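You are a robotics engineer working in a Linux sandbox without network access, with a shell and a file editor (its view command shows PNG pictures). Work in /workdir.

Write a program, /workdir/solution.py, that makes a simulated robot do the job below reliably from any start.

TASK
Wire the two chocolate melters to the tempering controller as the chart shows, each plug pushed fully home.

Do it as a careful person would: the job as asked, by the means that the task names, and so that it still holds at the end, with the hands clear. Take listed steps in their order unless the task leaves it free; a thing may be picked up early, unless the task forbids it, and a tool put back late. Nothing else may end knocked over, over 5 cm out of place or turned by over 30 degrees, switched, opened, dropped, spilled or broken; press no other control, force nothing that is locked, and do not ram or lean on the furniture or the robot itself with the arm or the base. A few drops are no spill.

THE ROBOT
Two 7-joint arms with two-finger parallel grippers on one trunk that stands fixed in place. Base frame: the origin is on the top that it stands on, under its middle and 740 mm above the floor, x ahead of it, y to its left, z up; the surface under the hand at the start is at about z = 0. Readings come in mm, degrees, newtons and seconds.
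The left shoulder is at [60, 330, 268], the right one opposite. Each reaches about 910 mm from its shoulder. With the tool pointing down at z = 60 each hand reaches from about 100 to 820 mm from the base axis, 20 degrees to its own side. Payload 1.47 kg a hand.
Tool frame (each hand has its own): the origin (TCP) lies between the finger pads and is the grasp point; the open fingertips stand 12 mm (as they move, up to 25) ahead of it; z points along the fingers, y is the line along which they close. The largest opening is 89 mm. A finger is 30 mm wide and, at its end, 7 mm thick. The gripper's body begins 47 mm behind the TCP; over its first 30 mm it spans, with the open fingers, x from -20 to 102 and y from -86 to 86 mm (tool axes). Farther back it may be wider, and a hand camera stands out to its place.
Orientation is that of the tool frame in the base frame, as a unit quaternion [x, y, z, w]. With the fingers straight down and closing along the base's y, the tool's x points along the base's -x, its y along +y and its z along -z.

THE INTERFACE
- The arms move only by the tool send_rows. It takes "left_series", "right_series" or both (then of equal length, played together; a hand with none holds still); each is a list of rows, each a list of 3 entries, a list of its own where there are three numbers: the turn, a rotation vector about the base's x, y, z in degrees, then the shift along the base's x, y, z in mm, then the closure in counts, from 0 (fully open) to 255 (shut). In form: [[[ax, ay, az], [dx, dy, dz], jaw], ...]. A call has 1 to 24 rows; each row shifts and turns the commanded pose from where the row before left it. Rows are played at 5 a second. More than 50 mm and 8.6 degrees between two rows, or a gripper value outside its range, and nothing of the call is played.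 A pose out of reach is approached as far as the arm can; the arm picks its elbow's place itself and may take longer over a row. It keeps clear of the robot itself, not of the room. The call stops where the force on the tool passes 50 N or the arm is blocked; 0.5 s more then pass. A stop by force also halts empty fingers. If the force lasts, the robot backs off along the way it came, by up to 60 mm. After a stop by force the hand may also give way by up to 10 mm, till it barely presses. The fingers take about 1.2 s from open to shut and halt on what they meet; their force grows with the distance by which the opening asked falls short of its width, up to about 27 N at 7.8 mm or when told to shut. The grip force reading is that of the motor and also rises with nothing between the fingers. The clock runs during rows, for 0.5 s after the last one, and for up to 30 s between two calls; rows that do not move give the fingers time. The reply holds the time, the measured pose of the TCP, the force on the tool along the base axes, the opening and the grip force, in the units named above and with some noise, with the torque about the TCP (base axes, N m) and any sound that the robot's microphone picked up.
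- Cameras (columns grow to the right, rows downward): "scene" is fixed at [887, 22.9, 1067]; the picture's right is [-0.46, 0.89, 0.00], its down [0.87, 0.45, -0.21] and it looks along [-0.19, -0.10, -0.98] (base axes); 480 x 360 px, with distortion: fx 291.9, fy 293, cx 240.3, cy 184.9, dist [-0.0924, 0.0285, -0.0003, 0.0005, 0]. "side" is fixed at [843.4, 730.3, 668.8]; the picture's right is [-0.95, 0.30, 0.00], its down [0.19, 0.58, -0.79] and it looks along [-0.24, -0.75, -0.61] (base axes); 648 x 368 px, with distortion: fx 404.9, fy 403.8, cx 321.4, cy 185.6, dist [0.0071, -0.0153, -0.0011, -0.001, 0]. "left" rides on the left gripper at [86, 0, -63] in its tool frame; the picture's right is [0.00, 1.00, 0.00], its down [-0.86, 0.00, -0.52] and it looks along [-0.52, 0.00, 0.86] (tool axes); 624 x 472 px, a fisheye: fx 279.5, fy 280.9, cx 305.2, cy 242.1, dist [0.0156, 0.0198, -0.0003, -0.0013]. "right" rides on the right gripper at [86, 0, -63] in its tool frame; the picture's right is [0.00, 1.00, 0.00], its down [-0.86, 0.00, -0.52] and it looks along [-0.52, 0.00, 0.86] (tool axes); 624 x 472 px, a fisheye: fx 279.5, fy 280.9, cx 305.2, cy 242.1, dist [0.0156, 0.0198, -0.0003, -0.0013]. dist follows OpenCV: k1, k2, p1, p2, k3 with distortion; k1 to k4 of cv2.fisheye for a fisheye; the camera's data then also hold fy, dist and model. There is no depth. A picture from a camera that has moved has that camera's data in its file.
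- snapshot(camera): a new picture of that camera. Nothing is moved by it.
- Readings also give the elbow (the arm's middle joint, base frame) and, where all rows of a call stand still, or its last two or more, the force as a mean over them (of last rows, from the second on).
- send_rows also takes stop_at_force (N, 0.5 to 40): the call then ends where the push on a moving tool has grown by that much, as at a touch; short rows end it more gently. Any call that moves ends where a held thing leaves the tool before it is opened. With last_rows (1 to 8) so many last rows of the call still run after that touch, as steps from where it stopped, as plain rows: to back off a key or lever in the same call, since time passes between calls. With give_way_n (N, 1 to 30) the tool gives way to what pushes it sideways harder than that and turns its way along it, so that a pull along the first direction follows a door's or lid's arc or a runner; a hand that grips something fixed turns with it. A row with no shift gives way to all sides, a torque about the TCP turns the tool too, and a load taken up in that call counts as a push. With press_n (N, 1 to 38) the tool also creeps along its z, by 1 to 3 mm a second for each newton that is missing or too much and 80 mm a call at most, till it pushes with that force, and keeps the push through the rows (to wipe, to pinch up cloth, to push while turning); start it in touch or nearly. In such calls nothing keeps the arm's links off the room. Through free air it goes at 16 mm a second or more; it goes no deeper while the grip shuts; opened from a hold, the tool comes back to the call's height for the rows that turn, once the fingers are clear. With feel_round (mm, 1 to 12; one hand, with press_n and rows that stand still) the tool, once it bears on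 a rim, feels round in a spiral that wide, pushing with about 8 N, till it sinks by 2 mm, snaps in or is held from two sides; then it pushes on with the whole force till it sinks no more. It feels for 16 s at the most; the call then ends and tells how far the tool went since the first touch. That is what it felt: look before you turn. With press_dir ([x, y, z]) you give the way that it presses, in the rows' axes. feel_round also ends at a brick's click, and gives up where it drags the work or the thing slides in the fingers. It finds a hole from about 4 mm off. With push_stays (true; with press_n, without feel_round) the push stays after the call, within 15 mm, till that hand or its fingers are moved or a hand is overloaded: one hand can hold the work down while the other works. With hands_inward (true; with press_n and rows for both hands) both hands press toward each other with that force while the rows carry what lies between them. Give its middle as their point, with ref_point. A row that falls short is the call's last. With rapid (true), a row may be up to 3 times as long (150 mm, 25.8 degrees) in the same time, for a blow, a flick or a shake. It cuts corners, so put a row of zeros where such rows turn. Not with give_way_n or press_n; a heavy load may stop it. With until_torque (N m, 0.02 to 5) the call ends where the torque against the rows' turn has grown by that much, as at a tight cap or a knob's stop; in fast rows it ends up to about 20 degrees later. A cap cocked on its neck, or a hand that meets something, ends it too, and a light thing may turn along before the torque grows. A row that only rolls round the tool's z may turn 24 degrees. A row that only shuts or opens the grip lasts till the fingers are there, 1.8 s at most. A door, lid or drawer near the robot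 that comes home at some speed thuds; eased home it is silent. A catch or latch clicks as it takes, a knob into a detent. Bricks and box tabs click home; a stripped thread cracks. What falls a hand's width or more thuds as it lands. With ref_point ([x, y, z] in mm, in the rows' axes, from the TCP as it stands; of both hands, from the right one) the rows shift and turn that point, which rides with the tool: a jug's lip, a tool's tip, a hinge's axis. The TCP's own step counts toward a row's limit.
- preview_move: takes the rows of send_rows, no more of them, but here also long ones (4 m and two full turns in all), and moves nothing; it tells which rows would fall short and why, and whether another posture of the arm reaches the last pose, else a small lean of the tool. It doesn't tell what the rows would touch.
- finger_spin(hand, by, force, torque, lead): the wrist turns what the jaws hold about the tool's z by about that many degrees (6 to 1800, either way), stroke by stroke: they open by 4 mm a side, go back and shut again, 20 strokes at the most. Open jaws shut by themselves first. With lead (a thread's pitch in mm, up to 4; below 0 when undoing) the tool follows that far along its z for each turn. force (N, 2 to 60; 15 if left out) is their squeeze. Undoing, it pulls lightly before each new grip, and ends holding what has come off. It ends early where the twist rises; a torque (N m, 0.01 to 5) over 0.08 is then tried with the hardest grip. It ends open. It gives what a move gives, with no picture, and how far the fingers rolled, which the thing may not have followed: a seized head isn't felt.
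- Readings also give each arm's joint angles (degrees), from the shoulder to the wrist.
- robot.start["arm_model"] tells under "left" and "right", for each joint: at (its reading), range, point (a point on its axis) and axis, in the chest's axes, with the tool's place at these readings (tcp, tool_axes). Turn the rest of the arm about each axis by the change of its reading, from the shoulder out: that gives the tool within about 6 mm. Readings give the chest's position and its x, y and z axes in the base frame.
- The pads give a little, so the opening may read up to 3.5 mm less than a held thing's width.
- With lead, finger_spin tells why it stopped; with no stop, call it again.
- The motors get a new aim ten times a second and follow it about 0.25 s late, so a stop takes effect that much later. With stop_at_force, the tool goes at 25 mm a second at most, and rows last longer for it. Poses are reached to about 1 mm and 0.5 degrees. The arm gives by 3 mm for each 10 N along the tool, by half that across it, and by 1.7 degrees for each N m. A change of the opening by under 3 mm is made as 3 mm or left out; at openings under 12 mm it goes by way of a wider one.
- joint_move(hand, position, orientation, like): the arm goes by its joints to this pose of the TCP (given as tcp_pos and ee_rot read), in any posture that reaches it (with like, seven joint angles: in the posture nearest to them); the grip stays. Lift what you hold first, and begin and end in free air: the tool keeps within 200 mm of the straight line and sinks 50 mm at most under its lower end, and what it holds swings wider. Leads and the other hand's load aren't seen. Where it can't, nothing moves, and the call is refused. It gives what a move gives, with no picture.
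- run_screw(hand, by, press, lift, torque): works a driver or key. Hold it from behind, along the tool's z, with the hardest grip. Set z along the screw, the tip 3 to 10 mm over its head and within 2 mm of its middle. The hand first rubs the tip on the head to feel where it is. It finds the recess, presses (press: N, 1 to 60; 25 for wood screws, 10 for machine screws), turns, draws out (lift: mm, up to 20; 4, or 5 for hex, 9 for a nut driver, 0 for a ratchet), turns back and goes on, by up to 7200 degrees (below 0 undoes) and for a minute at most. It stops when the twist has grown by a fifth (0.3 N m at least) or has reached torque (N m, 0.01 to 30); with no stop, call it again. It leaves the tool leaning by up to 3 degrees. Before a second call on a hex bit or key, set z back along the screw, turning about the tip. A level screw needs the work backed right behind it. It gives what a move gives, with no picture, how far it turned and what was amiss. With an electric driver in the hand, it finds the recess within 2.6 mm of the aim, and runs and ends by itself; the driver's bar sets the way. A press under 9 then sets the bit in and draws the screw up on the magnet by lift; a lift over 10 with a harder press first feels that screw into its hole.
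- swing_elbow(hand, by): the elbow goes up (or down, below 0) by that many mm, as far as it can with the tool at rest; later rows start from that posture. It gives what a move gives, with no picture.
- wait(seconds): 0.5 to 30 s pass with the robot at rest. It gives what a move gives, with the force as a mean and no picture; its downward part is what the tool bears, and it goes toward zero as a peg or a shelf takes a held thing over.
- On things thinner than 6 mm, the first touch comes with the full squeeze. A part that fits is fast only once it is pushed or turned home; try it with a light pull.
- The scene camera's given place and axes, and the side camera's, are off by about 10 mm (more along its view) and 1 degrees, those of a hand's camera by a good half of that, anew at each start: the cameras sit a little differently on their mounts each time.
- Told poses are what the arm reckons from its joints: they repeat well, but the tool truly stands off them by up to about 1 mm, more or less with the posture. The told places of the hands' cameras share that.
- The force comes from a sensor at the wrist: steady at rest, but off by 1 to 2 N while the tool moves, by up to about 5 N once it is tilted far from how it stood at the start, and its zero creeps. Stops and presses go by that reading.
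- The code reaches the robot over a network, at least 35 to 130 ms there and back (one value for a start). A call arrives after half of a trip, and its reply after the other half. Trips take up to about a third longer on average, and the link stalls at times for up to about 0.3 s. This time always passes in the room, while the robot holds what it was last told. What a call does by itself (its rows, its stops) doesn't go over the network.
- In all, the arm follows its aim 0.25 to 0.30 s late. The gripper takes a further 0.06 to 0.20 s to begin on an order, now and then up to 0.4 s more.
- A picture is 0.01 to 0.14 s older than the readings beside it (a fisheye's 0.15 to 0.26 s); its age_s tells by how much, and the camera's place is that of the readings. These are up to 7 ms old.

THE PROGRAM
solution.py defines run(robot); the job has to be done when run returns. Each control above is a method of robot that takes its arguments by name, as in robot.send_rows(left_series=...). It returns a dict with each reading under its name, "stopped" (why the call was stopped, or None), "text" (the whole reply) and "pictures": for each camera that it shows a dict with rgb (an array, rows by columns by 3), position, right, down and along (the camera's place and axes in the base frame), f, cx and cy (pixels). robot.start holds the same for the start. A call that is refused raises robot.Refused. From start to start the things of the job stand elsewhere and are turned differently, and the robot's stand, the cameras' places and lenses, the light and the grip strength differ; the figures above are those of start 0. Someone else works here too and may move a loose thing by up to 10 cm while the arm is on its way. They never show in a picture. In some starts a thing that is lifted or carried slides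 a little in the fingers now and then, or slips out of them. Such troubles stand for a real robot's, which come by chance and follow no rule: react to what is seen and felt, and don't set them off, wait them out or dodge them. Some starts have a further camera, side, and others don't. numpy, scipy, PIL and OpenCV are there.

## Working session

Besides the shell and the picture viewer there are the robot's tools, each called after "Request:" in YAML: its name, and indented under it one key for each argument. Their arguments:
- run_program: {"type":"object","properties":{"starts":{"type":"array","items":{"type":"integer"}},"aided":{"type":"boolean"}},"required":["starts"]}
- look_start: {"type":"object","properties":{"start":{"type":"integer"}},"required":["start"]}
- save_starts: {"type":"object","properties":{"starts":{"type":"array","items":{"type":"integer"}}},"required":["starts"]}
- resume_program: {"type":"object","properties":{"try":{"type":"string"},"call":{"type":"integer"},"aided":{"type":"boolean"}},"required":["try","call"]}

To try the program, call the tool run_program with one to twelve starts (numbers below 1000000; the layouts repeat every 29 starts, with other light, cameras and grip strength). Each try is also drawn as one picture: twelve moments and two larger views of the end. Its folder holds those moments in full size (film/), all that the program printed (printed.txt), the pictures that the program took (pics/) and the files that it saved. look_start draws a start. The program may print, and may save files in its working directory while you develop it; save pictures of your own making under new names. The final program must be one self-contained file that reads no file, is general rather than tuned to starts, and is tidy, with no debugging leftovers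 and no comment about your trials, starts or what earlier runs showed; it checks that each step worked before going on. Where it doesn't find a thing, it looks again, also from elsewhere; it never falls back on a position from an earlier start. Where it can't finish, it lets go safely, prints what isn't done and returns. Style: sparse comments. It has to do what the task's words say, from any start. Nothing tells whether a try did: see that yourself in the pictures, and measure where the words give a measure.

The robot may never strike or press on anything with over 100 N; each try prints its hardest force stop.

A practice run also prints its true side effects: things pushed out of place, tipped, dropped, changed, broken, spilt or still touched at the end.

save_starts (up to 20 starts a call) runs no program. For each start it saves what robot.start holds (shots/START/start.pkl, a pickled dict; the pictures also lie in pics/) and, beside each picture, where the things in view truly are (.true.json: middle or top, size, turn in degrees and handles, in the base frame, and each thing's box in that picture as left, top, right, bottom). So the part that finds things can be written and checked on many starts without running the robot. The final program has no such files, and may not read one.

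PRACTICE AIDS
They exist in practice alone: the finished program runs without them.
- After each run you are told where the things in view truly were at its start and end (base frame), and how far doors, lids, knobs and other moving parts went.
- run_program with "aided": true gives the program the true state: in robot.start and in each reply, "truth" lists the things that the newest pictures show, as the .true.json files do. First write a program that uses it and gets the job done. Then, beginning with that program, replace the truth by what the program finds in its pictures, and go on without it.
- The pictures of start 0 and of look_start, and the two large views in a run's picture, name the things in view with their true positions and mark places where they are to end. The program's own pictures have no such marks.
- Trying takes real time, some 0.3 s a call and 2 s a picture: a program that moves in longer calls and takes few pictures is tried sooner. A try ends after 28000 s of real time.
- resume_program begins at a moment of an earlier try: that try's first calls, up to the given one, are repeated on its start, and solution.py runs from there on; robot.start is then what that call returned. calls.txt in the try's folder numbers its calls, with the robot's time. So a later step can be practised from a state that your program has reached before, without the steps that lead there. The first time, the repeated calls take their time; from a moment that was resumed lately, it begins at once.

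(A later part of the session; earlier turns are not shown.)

Request:
run_program:
  starts: [5012,5013,5014,5015,5016,5017,5018,5019,5020,5021,5022,5023]

```text
start 5012: the program ran to its end; ended at 1309 s after 725 calls; force stops 0; side effects: none; picture: runs/023_start5012/film.png
truly, at the start (base frame, mm): red heater lead middle [747.0, -161.0, 3.0]; red plug middle [621.0, -215.0, 8.0], turned 80.0 degrees; red plug middle [647.0, -67.0, 8.0], turned 80.0 degrees; yellow probe lead middle [723.0, 313.0, 2.0]; yellow plug middle [619.0, 220.0, 6.0], turned 99.0 degrees; yellow plug middle [595.0, 368.0, 6.0], turned 99.0 degrees; red heater lead middle [683.0, -348.0, 3.0]; red plug middle [558.0, -405.0, 8.0], turned 81.0 degrees; red plug middle [581.0, -257.0, 8.0], turned 81.0 degrees; yellow probe lead middle [716.0, 42.0, 2.0]; yellow plug middle [583.0, 0.0, 6.0], turned 75.0 degrees; yellow plug middle [622.0, 145.0, 6.0], turned 75.0 degrees; wiring chart middle [235.0, -125.0, 190.0], turned 88.0 degrees; brown melter middle [425.0, -262.0, 65.0], turned 86.0 degrees; tempering controller middle [449.0, -27.0, 52.0], turned 85.0 degrees; cream melter middle [435.0, 218.0, 65.0], turned 81.0 degrees
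truly, at the end (base frame, mm): red heater lead middle [622.0, 13.0, 20.0]; red plug middle [529.0, -64.0, 44.0], turned 82.0 degrees; red plug middle [517.0, 139.0, 45.0], turned 80.0 degrees; yellow probe lead middle [644.0, 108.0, 20.0]; yellow plug middle [537.0, 41.0, 45.0], turned 84.0 degrees; yellow plug middle [523.0, 191.0, 45.0], turned 81.0 degrees; red heater lead middle [633.0, -191.0, 23.0]; red plug middle [519.0, -257.0, 45.0], turned 86.0 degrees; red plug middle [522.0, -115.0, 45.0], turned 83.0 degrees; yellow probe lead middle [628.0, -93.0, 20.0]; yellow plug middle [519.0, -205.0, 45.0], turned 86.0 degrees; yellow plug middle [531.0, -11.0, 45.0], turned 84.0 degrees; brown melter middle [423.0, -262.0, 65.0], turned 86.0 degrees; cream melter middle [434.0, 218.0, 65.0], turned 80.0 degrees; tempering controller middle [447.0, -28.0, 52.0], turned 84.0 degrees; wiring chart middle [235.0, -125.0, 190.0], turned 88.0 degrees

start 5013: the program ran to its end; ended at 1071 s after 606 calls; force stops 0; side effects: none; picture: runs/023_start5013/film.png
truly, at the start (base frame, mm): red heater lead middle [680.0, 60.0, 4.0]; red plug middle [553.0, 8.0, 8.0], turned 79.0 degrees; red plug middle [581.0, 156.0, 8.0], turned 79.0 degrees; yellow probe lead middle [706.0, 414.0, 2.0]; yellow plug middle [591.0, 336.0, 6.0], turned 92.0 degrees; yellow plug middle [586.0, 485.0, 6.0], turned 92.0 degrees; red heater lead middle [787.0, -53.0, 3.0]; red plug middle [741.0, -182.0, 8.0], turned 128.0 degrees; red plug middle [650.0, -63.0, 8.0], turned 128.0 degrees; yellow probe lead middle [716.0, 138.0, 2.0]; yellow plug middle [599.0, 62.0, 6.0], turned 91.0 degrees; yellow plug middle [597.0, 212.0, 6.0], turned 91.0 degrees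; wiring chart middle [242.0, 27.0, 190.0], turned 92.0 degrees; brown melter middle [429.0, -156.0, 65.0], turned 98.0 degrees; cream melter middle [442.0, 321.0, 65.0], turned 77.0 degrees; tempering controller middle [430.0, 75.0, 52.0], turned 90.0 degrees
truly, at the end (base frame, mm): red heater lead middle [623.0, 122.0, 22.0]; red plug middle [512.0, 46.0, 45.0], turned 89.0 degrees; red plug middle [519.0, 236.0, 44.0], turned 76.0 degrees; yellow probe lead middle [634.0, 201.0, 22.0]; yellow plug middle [512.0, 151.0, 45.0], turned 89.0 degrees; yellow plug middle [528.0, 287.0, 45.0], turned 77.0 degrees; red heater lead middle [629.0, -60.0, 21.0]; red plug middle [520.0, -133.0, 45.0], turned 97.0 degrees; red plug middle [511.0, -5.0, 45.0], turned 89.0 degrees; yellow probe lead middle [624.0, 11.0, 23.0]; yellow plug middle [511.0, -81.0, 45.0], turned 97.0 degrees; yellow plug middle [511.0, 99.0, 45.0], turned 89.0 degrees; cream melter middle [441.0, 320.0, 65.0], turned 77.0 degrees; brown melter middle [428.0, -157.0, 65.0], turned 97.0 degrees; tempering controller middle [428.0, 74.0, 52.0], turned 89.0 degrees; wiring chart middle [242.0, 27.0, 190.0], turned 92.0 degrees

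start 5014: the program ran to its end; ended at 1130 s after 615 calls; force stops 0; side effects: none; picture: runs/023_start5014/film.png
truly, at the start (base frame, mm): red heater lead middle [763.0, -101.0, 3.0]; red plug middle [698.0, -221.0, 8.0], turned 119.0 degrees; red plug middle [626.0, -89.0, 8.0], turned 118.0 degrees; yellow probe lead middle [706.0, 266.0, 2.0]; yellow plug middle [600.0, 176.0, 6.0], turned 98.0 degrees; yellow plug middle [580.0, 325.0, 6.0], turned 98.0 degrees; red heater lead middle [719.0, -264.0, 3.0]; red plug middle [629.0, -367.0, 8.0], turned 106.0 degrees; red plug middle [588.0, -223.0, 8.0], turned 106.0 degrees; yellow probe lead middle [737.0, 58.0, 2.0]; yellow plug middle [624.0, -22.0, 6.0], turned 93.0 degrees; yellow plug middle [617.0, 128.0, 6.0], turned 93.0 degrees; wiring chart middle [227.0, -92.0, 190.0], turned 90.0 degrees; cream melter middle [426.0, 168.0, 65.0], turned 84.0 degrees; tempering controller middle [450.0, -73.0, 52.0], turned 91.0 degrees; brown melter middle [419.0, -314.0, 65.0], turned 91.0 degrees
truly, at the end (base frame, mm): red heater lead middle [624.0, -11.0, 19.0]; red plug middle [531.0, -96.0, 45.0], turned 90.0 degrees; red plug middle [512.0, 94.0, 45.0], turned 84.0 degrees; yellow probe lead middle [636.0, 72.0, 20.0]; yellow plug middle [526.0, 8.0, 45.0], turned 92.0 degrees; yellow plug middle [516.0, 145.0, 45.0], turned 83.0 degrees; red heater lead middle [635.0, -227.0, 20.0]; red plug middle [513.0, -300.0, 45.0], turned 91.0 degrees; red plug middle [533.0, -148.0, 44.0], turned 91.0 degrees; yellow probe lead middle [619.0, -119.0, 26.0]; yellow plug middle [510.0, -248.0, 45.0], turned 91.0 degrees; yellow plug middle [527.0, -44.0, 45.0], turned 92.0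 degrees; cream melter middle [425.0, 168.0, 65.0], turned 84.0 degrees; brown melter middle [419.0, -314.0, 65.0], turned 91.0 degrees; tempering controller middle [446.0, -72.0, 52.0], turned 92.0 degrees

start 5015: the program ran to its end; ended at 1170 s after 609 calls; force stops 1, the hardest at 50 N; side effects: none; picture: runs/023_start5015/film.png
truly, at the start (base frame, mm): red heater lead middle [738.0, -163.0, 3.0]; red plug middle [612.0, -223.0, 8.0], turned 81.0 degrees; red plug middle [636.0, -75.0, 8.0], turned 81.0 degrees; yellow probe lead middle [753.0, 217.0, 4.0]; yellow plug middle [615.0, 198.0, 6.0], turned 67.0 degrees; yellow plug middle [677.0, 333.0, 6.0], turned 66.0 degrees; red heater lead middle [774.0, -374.0, 3.0]; red plug middle [637.0, -370.0, 8.0], turned 55.0 degrees; red plug middle [723.0, -247.0, 8.0], turned 55.0 degrees; yellow probe lead middle [729.0, 106.0, 2.0]; yellow plug middle [643.0, -4.0, 6.0], turned 109.0 degrees; yellow plug middle [594.0, 138.0, 6.0], turned 109.0 degrees; wiring chart middle [234.0, -8.0, 190.0], turned 91.0 degrees; brown melter middle [420.0, -260.0, 65.0], turned 90.0 degrees; tempering controller middle [439.0, -27.0, 52.0], turned 89.0 degrees; cream melter middle [461.0, 200.0, 65.0], turned 91.0 degrees
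truly, at the end (base frame, mm): red heater lead middle [647.0, 37.0, 20.0]; red plug middle [522.0, -57.0, 44.0], turned 88.0 degrees; red plug middle [556.0, 137.0, 45.0], turned 90.0 degrees; yellow probe lead middle [651.0, 108.0, 21.0]; yellow plug middle [522.0, 46.0, 45.0], turned 88.0 degrees; yellow plug middle [553.0, 189.0, 45.0], turned 91.0 degrees; red heater lead middle [630.0, -181.0, 21.0]; red plug middle [516.0, -248.0, 45.0], turned 88.0 degrees; red plug middle [518.0, -110.0, 45.0], turned 88.0 degrees; yellow probe lead middle [616.0, -69.0, 19.0]; yellow plug middle [515.0, -196.0, 45.0], turned 89.0 degrees; yellow plug middle [520.0, -6.0, 45.0], turned 88.0 degrees; cream melter middle [461.0, 200.0, 65.0], turned 91.0 degrees; brown melter middle [422.0, -258.0, 65.0], turned 89.0 degrees; tempering controller middle [437.0, -28.0, 52.0], turned 88.0 degrees
white melter, socket 1: the right hand did not get to [609.  81.  91.]: stopped in row 16 (right hand): the force on the tool changed by as much as was asked; the commanded pose now lies on the row's line, as far along as the tool got

start 5016: the program ran to its end; ended at 1249 s after 659 calls; force stops 0; side effects: none; picture: runs/023_start5016/film.png
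truly, at the start (base frame, mm): red heater lead middle [735.0, -136.0, 6.0]; red plug middle [623.0, -219.0, 8.0], turned 93.0 degrees; red plug middle [618.0, -69.0, 8.0], turned 94.0 degrees; yellow probe lead middle [759.0, 244.0, 2.0]; yellow plug middle [628.0, 198.0, 6.0], turned 77.0 degrees; yellow plug middle [662.0, 344.0, 6.0], turned 77.0 degrees; red heater lead middle [742.0, -134.0, 4.0]; red plug middle [709.0, -267.0, 8.0], turned 136.0 degrees; red plug middle [608.0, -160.0, 7.0], turned 132.0 degrees; yellow probe lead middle [717.0, -22.0, 2.0]; yellow plug middle [578.0, -22.0, 6.0], turned 58.0 degrees; yellow plug middle [658.0, 104.0, 6.0], turned 58.0 degrees; wiring chart middle [251.0, -38.0, 190.0], turned 90.0 degrees; cream melter middle [431.0, 207.0, 65.0], turned 96.0 degrees; brown melter middle [435.0, -263.0, 65.0], turned 92.0 degrees; tempering controller middle [420.0, -27.0, 52.0], turned 91.0 degrees
truly, at the end (base frame, mm): red heater lead middle [624.0, 48.0, 20.0]; red plug middle [503.0, -52.0, 44.0], turned 91.0 degrees; red plug middle [531.0, 151.0, 44.0], turned 94.0 degrees; yellow probe lead middle [625.0, 125.0, 21.0]; yellow plug middle [499.0, 52.0, 45.0], turned 90.0 degrees; yellow plug middle [523.0, 203.0, 45.0], turned 95.0 degrees; red heater lead middle [629.0, -167.0, 20.0]; red plug middle [530.0, -248.0, 44.0], turned 92.0 degrees; red plug middle [503.0, -104.0, 44.0], turned 92.0 degrees; yellow probe lead middle [623.0, -91.0, 20.0]; yellow plug middle [526.0, -196.0, 45.0], turned 92.0 degrees; yellow plug middle [500.0, 0.0, 45.0], turned 90.0 degrees; brown melter middle [435.0, -263.0, 65.0], turned 92.0 degrees; cream melter middle [430.0, 206.0, 65.0], turned 95.0 degrees; tempering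 controller middle [418.0, -27.0, 52.0], turned 91.0 degrees; wiring chart middle [251.0, -38.0, 190.0], turned 90.0 degrees
controller, socket 2: the fingers met something over the plug
controller, socket 2: the fingers closed to 0.0 mm, not on the plug alone

start 5017: the program ran to its end; ended at 999 s after 551 calls; force stops 0; side effects: none; picture: runs/023_start5017/film.png
truly, at the start (base frame, mm): red heater lead middle [738.0, 3.0, 4.0]; red plug middle [621.0, -69.0, 8.0], turned 89.0 degrees; red plug middle [625.0, 81.0, 7.0], turned 88.0 degrees; yellow probe lead middle [738.0, 279.0, 2.0]; yellow plug middle [621.0, 204.0, 6.0], turned 90.0 degrees; yellow plug middle [621.0, 354.0, 6.0], turned 90.0 degrees; red heater lead middle [696.0, -301.0, 3.0]; red plug middle [582.0, -377.0, 8.0], turned 91.0 degrees; red plug middle [580.0, -227.0, 8.0], turned 91.0 degrees; yellow probe lead middle [693.0, 71.0, 2.0]; yellow plug middle [581.0, -11.0, 6.0], turned 94.0 degrees; yellow plug middle [571.0, 138.0, 6.0], turned 94.0 degrees; wiring chart middle [235.0, 20.0, 190.0], turned 90.0 degrees; brown melter middle [434.0, -258.0, 65.0], turned 88.0 degrees; cream melter middle [420.0, 210.0, 65.0], turned 90.0 degrees; tempering controller middle [436.0, -29.0, 52.0], turned 91.0 degrees
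truly, at the end (base frame, mm): red heater lead middle [624.0, 47.0, 20.0]; red plug middle [520.0, -54.0, 44.0], turned 91.0 degrees; red plug middle [511.0, 142.0, 45.0], turned 89.0 degrees; yellow probe lead middle [627.0, 121.0, 21.0]; yellow plug middle [515.0, 50.0, 45.0], turned 91.0 degrees; yellow plug middle [510.0, 194.0, 45.0], turned 88.0 degrees; red heater lead middle [636.0, -175.0, 21.0]; red plug middle [527.0, -251.0, 45.0], turned 88.0 degrees; red plug middle [521.0, -105.0, 45.0], turned 92.0 degrees; yellow probe lead middle [629.0, -90.0, 20.0]; yellow plug middle [527.0, -199.0, 45.0], turned 88.0 degrees; yellow plug middle [516.0, -2.0, 45.0], turned 91.0 degrees; brown melter middle [432.0, -259.0, 65.0], turned 88.0 degrees; cream melter middle [418.0, 208.0, 65.0], turned 88.0 degrees; tempering controller middle [434.0, -29.0, 52.0], turned 91.0 degrees

start 5018: the program ran to its end; ended at 866 s after 489 calls; force stops 0; side effects: none; picture: runs/023_start5018/film.png
truly, at the start (base frame, mm): red heater lead middle [720.0, -134.0, 4.0]; red plug middle [591.0, -185.0, 8.0], turned 79.0 degrees; red plug middle [623.0, -38.0, 7.0], turned 78.0 degrees; yellow probe lead middle [813.0, 311.0, 0.0]; yellow plug middle [731.0, 199.0, 6.0], turned 112.0 degrees; yellow plug middle [676.0, 336.0, 6.0], turned 112.0 degrees; red heater lead middle [672.0, -391.0, 3.0]; red plug middle [541.0, -435.0, 8.0], turned 75.0 degrees; red plug middle [579.0, -290.0, 8.0], turned 75.0 degrees; yellow probe lead middle [677.0, -80.0, 2.0]; yellow plug middle [539.0, -89.0, 6.0], turned 62.0 degrees; yellow plug middle [610.0, 43.0, 6.0], turned 62.0 degrees; wiring chart middle [245.0, 34.0, 190.0], turned 88.0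 degrees; brown melter middle [420.0, -260.0, 65.0], turned 90.0 degrees; cream melter middle [434.0, 203.0, 65.0], turned 91.0 degrees; tempering controller middle [411.0, -23.0, 52.0], turned 89.0 degrees
truly, at the end (base frame, mm): red heater lead middle [617.0, 36.0, 20.0]; red plug middle [491.0, -56.0, 45.0], turned 88.0 degrees; red plug middle [528.0, 139.0, 45.0], turned 89.0 degrees; yellow probe lead middle [623.0, 110.0, 21.0]; yellow plug middle [494.0, 48.0, 45.0], turned 87.0 degrees; yellow plug middle [525.0, 191.0, 45.0], turned 91.0 degrees; red heater lead middle [613.0, -172.0, 21.0]; red plug middle [514.0, -249.0, 44.0], turned 88.0 degrees; red plug middle [488.0, -108.0, 45.0], turned 88.0 degrees; yellow probe lead middle [612.0, -98.0, 19.0]; yellow plug middle [513.0, -196.0, 45.0], turned 90.0 degrees; yellow plug middle [491.0, -4.0, 45.0], turned 87.0 degrees; cream melter middle [433.0, 203.0, 65.0], turned 90.0 degrees; brown melter middle [419.0, -260.0, 65.0], turned 90.0 degrees; tempering controller middle [408.0, -26.0, 52.0], turned 87.0 degrees; wiring chart middle [245.0, 34.0, 190.0], turned 88.0 degrees

start 5019: the program ran to its end; ended at 1082 s after 580 calls; force stops 0; side effects: none; picture: runs/023_start5019/film.png
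truly, at the start (base frame, mm): red heater lead middle [795.0, -51.0, 3.0]; red plug middle [732.0, -172.0, 8.0], turned 121.0 degrees; red plug middle [656.0, -41.0, 8.0], turned 117.0 degrees; yellow probe lead middle [794.0, 221.0, 3.0]; yellow plug middle [655.0, 207.0, 6.0], turned 70.0 degrees; yellow plug middle [722.0, 339.0, 6.0], turned 62.0 degrees; red heater lead middle [749.0, -230.0, 3.0]; red plug middle [632.0, -301.0, 8.0], turned 88.0 degrees; red plug middle [638.0, -151.0, 8.0], turned 89.0 degrees; yellow probe lead middle [744.0, 91.0, 2.0]; yellow plug middle [630.0, 10.0, 6.0], turned 94.0 degrees; yellow plug middle [623.0, 160.0, 6.0], turned 91.0 degrees; wiring chart middle [274.0, -125.0, 190.0], turned 88.0 degrees; cream melter middle [475.0, 225.0, 65.0], turned 85.0 degrees; brown melter middle [485.0, -268.0, 65.0], turned 100.0 degrees; tempering controller middle [480.0, -25.0, 52.0], turned 90.0 degrees
truly, at the end (base frame, mm): red heater lead middle [664.0, 35.0, 19.0]; red plug middle [564.0, -51.0, 45.0], turned 89.0 degrees; red plug middle [560.0, 149.0, 45.0], turned 83.0 degrees; yellow probe lead middle [678.0, 120.0, 21.0]; yellow plug middle [562.0, 54.0, 45.0], turned 90.0 degrees; yellow plug middle [565.0, 201.0, 45.0], turned 84.0 degrees; red heater lead middle [683.0, -162.0, 20.0]; red plug middle [577.0, -240.0, 45.0], turned 99.0 degrees; red plug middle [565.0, -102.0, 44.0], turned 91.0 degrees; yellow probe lead middle [663.0, -58.0, 24.0]; yellow plug middle [565.0, -189.0, 45.0], turned 100.0 degrees; yellow plug middle [561.0, 2.0, 45.0], turned 90.0 degrees; brown melter middle [485.0, -268.0, 65.0], turned 100.0 degrees; cream melter middle [474.0, 224.0, 65.0], turned 84.0 degrees; tempering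 controller middle [479.0, -24.0, 52.0], turned 90.0 degrees; wiring chart middle [274.0, -125.0, 190.0], turned 88.0 degrees

start 5020: the program ran to its end; ended at 1279 s after 667 calls; force stops 0; side effects: none; picture: runs/023_start5020/film.png
truly, at the start (base frame, mm): red heater lead middle [748.0, -90.0, 4.0]; red plug middle [643.0, -176.0, 8.0], turned 97.0 degrees; red plug middle [624.0, -27.0, 8.0], turned 96.0 degrees; yellow probe lead middle [706.0, 269.0, 2.0]; yellow plug middle [654.0, 140.0, 6.0], turned 125.0 degrees; yellow plug middle [567.0, 262.0, 6.0], turned 125.0 degrees; red heater lead middle [743.0, -440.0, 3.0]; red plug middle [652.0, -542.0, 8.0], turned 105.0 degrees; red plug middle [613.0, -397.0, 8.0], turned 105.0 degrees; yellow probe lead middle [781.0, 2.0, 2.0]; yellow plug middle [658.0, -62.0, 6.0], turned 85.0 degrees; yellow plug middle [671.0, 87.0, 6.0], turned 85.0 degrees; wiring chart middle [279.0, -163.0, 190.0], turned 86.0 degrees; brown melter middle [474.0, -355.0, 65.0], turned 85.0 degrees; tempering controller middle [476.0, -124.0, 52.0], turned 95.0 degrees; cream melter middle [470.0, 110.0, 65.0], turned 90.0 degrees
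truly, at the end (base frame, mm): red heater lead middle [666.0, -35.0, 20.0]; red plug middle [560.0, -144.0, 44.0], turned 94.0 degrees; red plug middle [563.0, 43.0, 45.0], turned 89.0 degrees; yellow probe lead middle [670.0, 24.0, 20.0]; yellow plug middle [550.0, -40.0, 45.0], turned 94.0 degrees; yellow plug middle [561.0, 95.0, 45.0], turned 89.0 degrees; red heater lead middle [676.0, -268.0, 21.0]; red plug middle [567.0, -348.0, 44.0], turned 85.0 degrees; red plug middle [563.0, -196.0, 44.0], turned 93.0 degrees; yellow probe lead middle [670.0, -181.0, 21.0]; yellow plug middle [569.0, -296.0, 45.0], turned 86.0 degrees; yellow plug middle [554.0, -92.0, 45.0], turned 94.0 degrees; brown melter middle [472.0, -354.0, 65.0], turned 86.0 degrees; cream melter middle [469.0, 109.0, 65.0], turned 89.0 degrees; tempering controller middle [474.0, -124.0, 52.0], turned 94.0 degrees; wiring chart middle [279.0, -163.0, 190.0], turned 86.0 degrees

start 5021: the program ran to its end; ended at 1241 s after 677 calls; force stops 0; side effects: none; picture: runs/023_start5021/film.png
truly, at the start (base frame, mm): red heater lead middle [699.0, -61.0, 4.0]; red plug middle [561.0, -85.0, 8.0], turned 69.0 degrees; red plug middle [625.0, 52.0, 7.0], turned 66.0 degrees; yellow probe lead middle [692.0, 215.0, 3.0]; yellow plug middle [553.0, 194.0, 6.0], turned 66.0 degrees; yellow plug middle [615.0, 331.0, 6.0], turned 65.0 degrees; red heater lead middle [744.0, -170.0, 4.0]; red plug middle [675.0, -291.0, 8.0], turned 118.0 degrees; red plug middle [609.0, -156.0, 8.0], turned 120.0 degrees; yellow probe lead middle [737.0, 228.0, 2.0]; yellow plug middle [645.0, 121.0, 6.0], turned 105.0 degrees; yellow plug middle [605.0, 266.0, 6.0], turned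 105.0 degrees; wiring chart middle [238.0, 117.0, 190.0], turned 90.0 degrees; cream melter middle [420.0, 310.0, 65.0], turned 90.0 degrees; tempering controller middle [430.0, 75.0, 52.0], turned 90.0 degrees; brown melter middle [431.0, -174.0, 65.0], turned 96.0 degrees
truly, at the end (base frame, mm): red heater lead middle [618.0, 140.0, 21.0]; red plug middle [509.0, 42.0, 44.0], turned 89.0 degrees; red plug middle [510.0, 240.0, 45.0], turned 87.0 degrees; yellow probe lead middle [616.0, 191.0, 19.0]; yellow plug middle [512.0, 146.0, 45.0], turned 87.0 degrees; yellow plug middle [509.0, 292.0, 45.0], turned 88.0 degrees; red heater lead middle [627.0, -69.0, 21.0]; red plug middle [522.0, -153.0, 45.0], turned 96.0 degrees; red plug middle [507.0, -10.0, 45.0], turned 89.0 degrees; yellow probe lead middle [618.0, 18.0, 20.0]; yellow plug middle [515.0, -102.0, 45.0], turned 96.0 degrees; yellow plug middle [509.0, 94.0, 45.0], turned 87.0 degrees; brown melter middle [430.0, -175.0, 65.0], turned 96.0 degrees; cream melter middle [418.0, 308.0, 65.0], turned 88.0 degrees; tempering controller middle [426.0, 72.0, 52.0], turned 87.0 degrees; wiring chart middle [238.0, 117.0, 190.0], turned 90.0 degrees

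start 5022: the program ran to its end; ended at 1590 s after 805 calls; force stops 0; side effects: none; picture: runs/023_start5022/film.png
truly, at the start (base frame, mm): red heater lead middle [725.0, -99.0, 3.0]; red plug middle [665.0, -223.0, 8.0], turned 121.0 degrees; red plug middle [587.0, -94.0, 8.0], turned 121.0 degrees; yellow probe lead middle [721.0, 233.0, 3.0]; yellow plug middle [578.0, 231.0, 6.0], turned 70.0 degrees; yellow plug middle [660.0, 354.0, 6.0], turned 57.0 degrees; red heater lead middle [651.0, -412.0, 3.0]; red plug middle [514.0, -422.0, 8.0], turned 61.0 degrees; red plug middle [587.0, -291.0, 8.0], turned 61.0 degrees; yellow probe lead middle [710.0, 90.0, 3.0]; yellow plug middle [607.0, -14.0, 6.0], turned 102.0 degrees; yellow plug middle [588.0, 136.0, 6.0], turned 109.0 degrees; wiring chart middle [231.0, 14.0, 190.0], turned 93.0 degrees; cream melter middle [437.0, 207.0, 65.0], turned 95.0 degrees; brown melter middle [431.0, -280.0, 65.0], turned 99.0 degrees; tempering controller middle [449.0, -37.0, 52.0], turned 95.0 degrees
truly, at the end (base frame, mm): red heater lead middle [626.0, 16.0, 23.0]; red plug middle [531.0, -62.0, 45.0], turned 91.0 degrees; red plug middle [536.0, 150.0, 45.0], turned 94.0 degrees; yellow probe lead middle [633.0, 107.0, 19.0]; yellow plug middle [524.0, 42.0, 45.0], turned 92.0 degrees; yellow plug middle [530.0, 201.0, 45.0], turned 94.0 degrees; red heater lead middle [640.0, -179.0, 22.0]; red plug middle [522.0, -254.0, 46.0], turned 98.0 degrees; red plug middle [534.0, -114.0, 45.0], turned 93.0 degrees; yellow probe lead middle [607.0, -65.0, 24.0]; yellow plug middle [511.0, -202.0, 45.0], turned 100.0 degrees; yellow plug middle [527.0, -10.0, 45.0], turned 93.0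 degrees; cream melter middle [437.0, 206.0, 65.0], turned 94.0 degrees; brown melter middle [430.0, -280.0, 65.0], turned 99.0 degrees; tempering controller middle [446.0, -40.0, 52.0], turned 93.0 degrees
controller, socket 3: the fingers closed to 8.2 mm, not on the plug alone
dark melter, socket 1: the fingers closed to 0.0 mm, not on the plug alone

start 5023: the program ran to its end; ended at 931 s after 509 calls; force stops 0; side effects: none; picture: runs/023_start5023/film.png
truly, at the start (base frame, mm): red heater lead middle [764.0, -129.0, 3.0]; red plug middle [649.0, -203.0, 8.0], turned 90.0 degrees; red plug middle [650.0, -53.0, 8.0], turned 90.0 degrees; yellow probe lead middle [679.0, 337.0, 2.0]; yellow plug middle [577.0, 243.0, 6.0], turned 100.0 degrees; yellow plug middle [551.0, 390.0, 6.0], turned 100.0 degrees; red heater lead middle [648.0, -423.0, 3.0]; red plug middle [513.0, -444.0, 8.0], turned 66.0 degrees; red plug middle [574.0, -308.0, 8.0], turned 66.0 degrees; yellow probe lead middle [680.0, 24.0, 2.0]; yellow plug middle [552.0, -45.0, 6.0], turned 82.0 degrees; yellow plug middle [573.0, 103.0, 6.0], turned 82.0 degrees; brown melter middle [444.0, -250.0, 65.0], turned 88.0 degrees; wiring chart middle [252.0, -18.0, 190.0], turned 91.0 degrees; tempering controller middle [436.0, -19.0, 52.0], turned 90.0 degrees; cream melter middle [433.0, 217.0, 65.0], turned 83.0 degrees
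truly, at the end (base frame, mm): red heater lead middle [618.0, 15.0, 22.0]; red plug middle [513.0, -49.0, 45.0], turned 87.0 degrees; red plug middle [516.0, 139.0, 45.0], turned 82.0 degrees; yellow probe lead middle [632.0, 112.0, 21.0]; yellow plug middle [515.0, 56.0, 45.0], turned 89.0 degrees; yellow plug middle [521.0, 191.0, 45.0], turned 82.0 degrees; red heater lead middle [638.0, -167.0, 23.0]; red plug middle [540.0, -241.0, 45.0], turned 87.0 degrees; red plug middle [512.0, -100.0, 44.0], turned 89.0 degrees; yellow probe lead middle [624.0, -58.0, 19.0]; yellow plug middle [539.0, -189.0, 45.0], turned 88.0 degrees; yellow plug middle [512.0, 4.0, 45.0], turned 89.0 degrees; brown melter middle [444.0, -249.0, 65.0], turned 88.0 degrees; cream melter middle [432.0, 216.0, 65.0], turned 82.0 degrees; tempering controller middle [429.0, -20.0, 52.0], turned 89.0 degrees
```

```bash
cd /workdir; ls runs | tail -20; wc -l solution.py; md5sum solution.py; ls runs/023_start5015; sed -n 1,60p dev/verify.py
```

```text
022_start1032
022_start1033
022_start1034
022_start1035
022_start1036
022_start1037
022_start1038
022_start1042
023_start5012
023_start5013
023_start5014
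023_start5015
023_start5016
023_start5017
023_start5018
023_start5019
023_start5020
023_start5021
023_start5022
023_start5023
1734 solution.py
034f854dfe64600386b1f2aadf9ca4d4  solution.py
calls.txt
film
film.png
pics
printed.txt
solution.py
# verify.py RUN...  (aided: last truth)   or   verify.py - < pasted "truly, at the end" lines
import sys,re,pickle,numpy as np
SO={'tempering controller':(70,(-78,-26,26,78),'c'),'brown melter':(80,(12,64),'d'),'cream melter':(80,(-64,-12),'w')}
def check(tag,things):
    out=[]
    for n,c,y in things:
        if n.endswith('plug'):
            best=None
            for m,b,by in things:
                if m in SO:
                    a=np.radians(by-90); d=np.array(c[:2])-b[:2]; u=d@[np.cos(a),np.sin(a)]-SO[m][0]; v=d@[-np.sin(a),np.cos(a)]
                    for k,s in enumerate(SO[m][1]):
                        e=np.hypot(u-13,v-s)
                        if best is None or e<best[0]: best=e,SO[m][2]+str(k),u-(14.5 if 'red' in n else 12.5),v-s,c[2]-45
            out.append('%s%s(%.1f,%.0f,%.0f)'%('!!' if abs(best[2])>1.6 or best[0]>5 or abs(best[4])>2 else '',*best[1:]))
    print(tag,' '.join(a+'-'+b for a,b in zip(out[::2],out[1::2])),len(out))
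if sys.argv[1]=='-':
    for l in sys.stdin:
        if 'middle' in l: check(l.split()[0],[(m[1].strip(),eval(m[2]),float(m[3] or 0)) for m in re.finditer(r'([a-z ]+) middle (\[.*?\])(?:, turned (\S+))?',l)])
else:
    for r in sys.argv[1:]:
        log=pickle.load(open(r+'/log.pkl','rb'))['log']; Ts=[e['truth'] for e in log[-2:]]
        Ts=[t['things'] if isinstance(t,dict) else t for t in Ts]; T=max(Ts,key=len)
        check(r[-4:],[(t['name'],t['centre'],t.get('yaw',0)) for t in T if 'centre' in t])
```

```bash
cd /workdir; for d in runs/023_*; do echo "== $d"; grep -n -i -E "thud|sound|stopped|force stop|leaves|slip" $d/calls.txt | head -8; tail -12 $d/printed.txt; done 2>&1 | cut -c1-220 | head -250
```

```text
== runs/023_start5012
== runs/023_start5013
== runs/023_start5014
== runs/023_start5015
white melter, socket 1: the right hand did not get to [609.  81.  91.]: stopped in row 16 (right hand): the force on the tool changed by as much as was asked; the commanded pose now lies on the row's line, as far along a
== runs/023_start5016
controller, socket 2: the fingers met something over the plug
controller, socket 2: the fingers closed to 0.0 mm, not on the plug alone
== runs/023_start5017
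== runs/023_start5018
== runs/023_start5019
== runs/023_start5020
== runs/023_start5021
== runs/023_start5022
controller, socket 3: the fingers closed to 8.2 mm, not on the plug alone
dark melter, socket 1: the fingers closed to 0.0 mm, not on the plug alone
== runs/023_start5023
```

```bash
cd /workdir; head -c 1500 runs/023_start5015/calls.txt; echo; wc -l runs/023_*/calls.txt; grep -h -o -i -E "stopped[^;]{0,80}" runs/023_*/calls.txt | sort | uniq -c | sort -rn | head; for d in runs/023_*; do cmp $d/solution.py solution.py; done
```

```text
1 1.4 s send_rows
2 3.0 s send_rows
3 4.7 s joint_move
4 6.4 s joint_move
5 8.0 s joint_move
6 9.7 s joint_move
7 10.8 s wait
8 10.8 s snapshot
9 14.1 s joint_move
10 15.8 s joint_move
11 17.4 s joint_move
12 19.1 s joint_move
13 20.2 s wait
14 20.3 s snapshot
15 23.2 s joint_move
16 24.3 s wait
17 24.3 s snapshot
18 25.7 s joint_move
19 27.1 s joint_move
20 28.3 s wait
21 28.4 s snapshot
22 30.6 s joint_move
23 32.2 s joint_move
24 33.2 s wait
25 33.3 s snapshot
26 34.8 s joint_move
27 35.9 s wait
28 36.0 s snapshot
29 37.5 s joint_move
30 39.1 s joint_move
31 40.1 s wait
32 40.2 s snapshot
33 41.9 s joint_move
34 43.0 s wait
35 43.1 s snapshot
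36 45.5 s joint_move
37 47.9 s joint_move
38 49.0 s wait
39 49.1 s snapshot
40 51.4 s joint_move
41 52.5 s wait
42 52.6 s snapshot
43 55.0 s joint_move
44 56.5 s joint_move
45 57.8 s wait
46 57.9 s snapshot
47 59.6 s joint_move
48 61.3 s joint_move
49 63.1 s joint_move
50 64.2 s wait
51 64.3 s snapshot
52 69.2 s send_rows
53 70.8 s send_rows
54 72.2 s joint_move
55 73.2 s wait
56 73.3 s snapshot
57 74.6 s joint_move
58 75.7 s wait
59 75.8 s snapshot
60 82.4 s joint_move
61 83.4 s send_rows
62 84.8 s joint_move
63 85.7 s send_rows
64 86.8 s wait
65 86.8 s snapshot
66 89.5 s send_rows
67 91.5 s send_rows
68 93.0 s send_rows
69 94.0 s send_rows
70 97.1 s send_rows
71 105.2 s send_rows
72 108.4 s send_rows
73 109.7 s send_rows
74 110.5 s send_rows
75 118.1 s send_rows
76 119.4 s joint_move
77 120.5 s wait
78 120.6 s snapshot
79 121.8 s jo
   725 runs/023_start5012/calls.txt
   606 runs/023_start5013/calls.txt
   615 runs/023_start5014/calls.txt
   609 runs/023_start5015/calls.txt
   659 runs/023_start5016/calls.txt
   551 runs/023_start5017/calls.txt
   489 runs/023_start5018/calls.txt
   580 runs/023_start5019/calls.txt
   667 runs/023_start5020/calls.txt
   677 runs/023_start5021/calls.txt
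   805 runs/023_start5022/calls.txt
   509 runs/023_start5023/calls.txt
  7492 total
```

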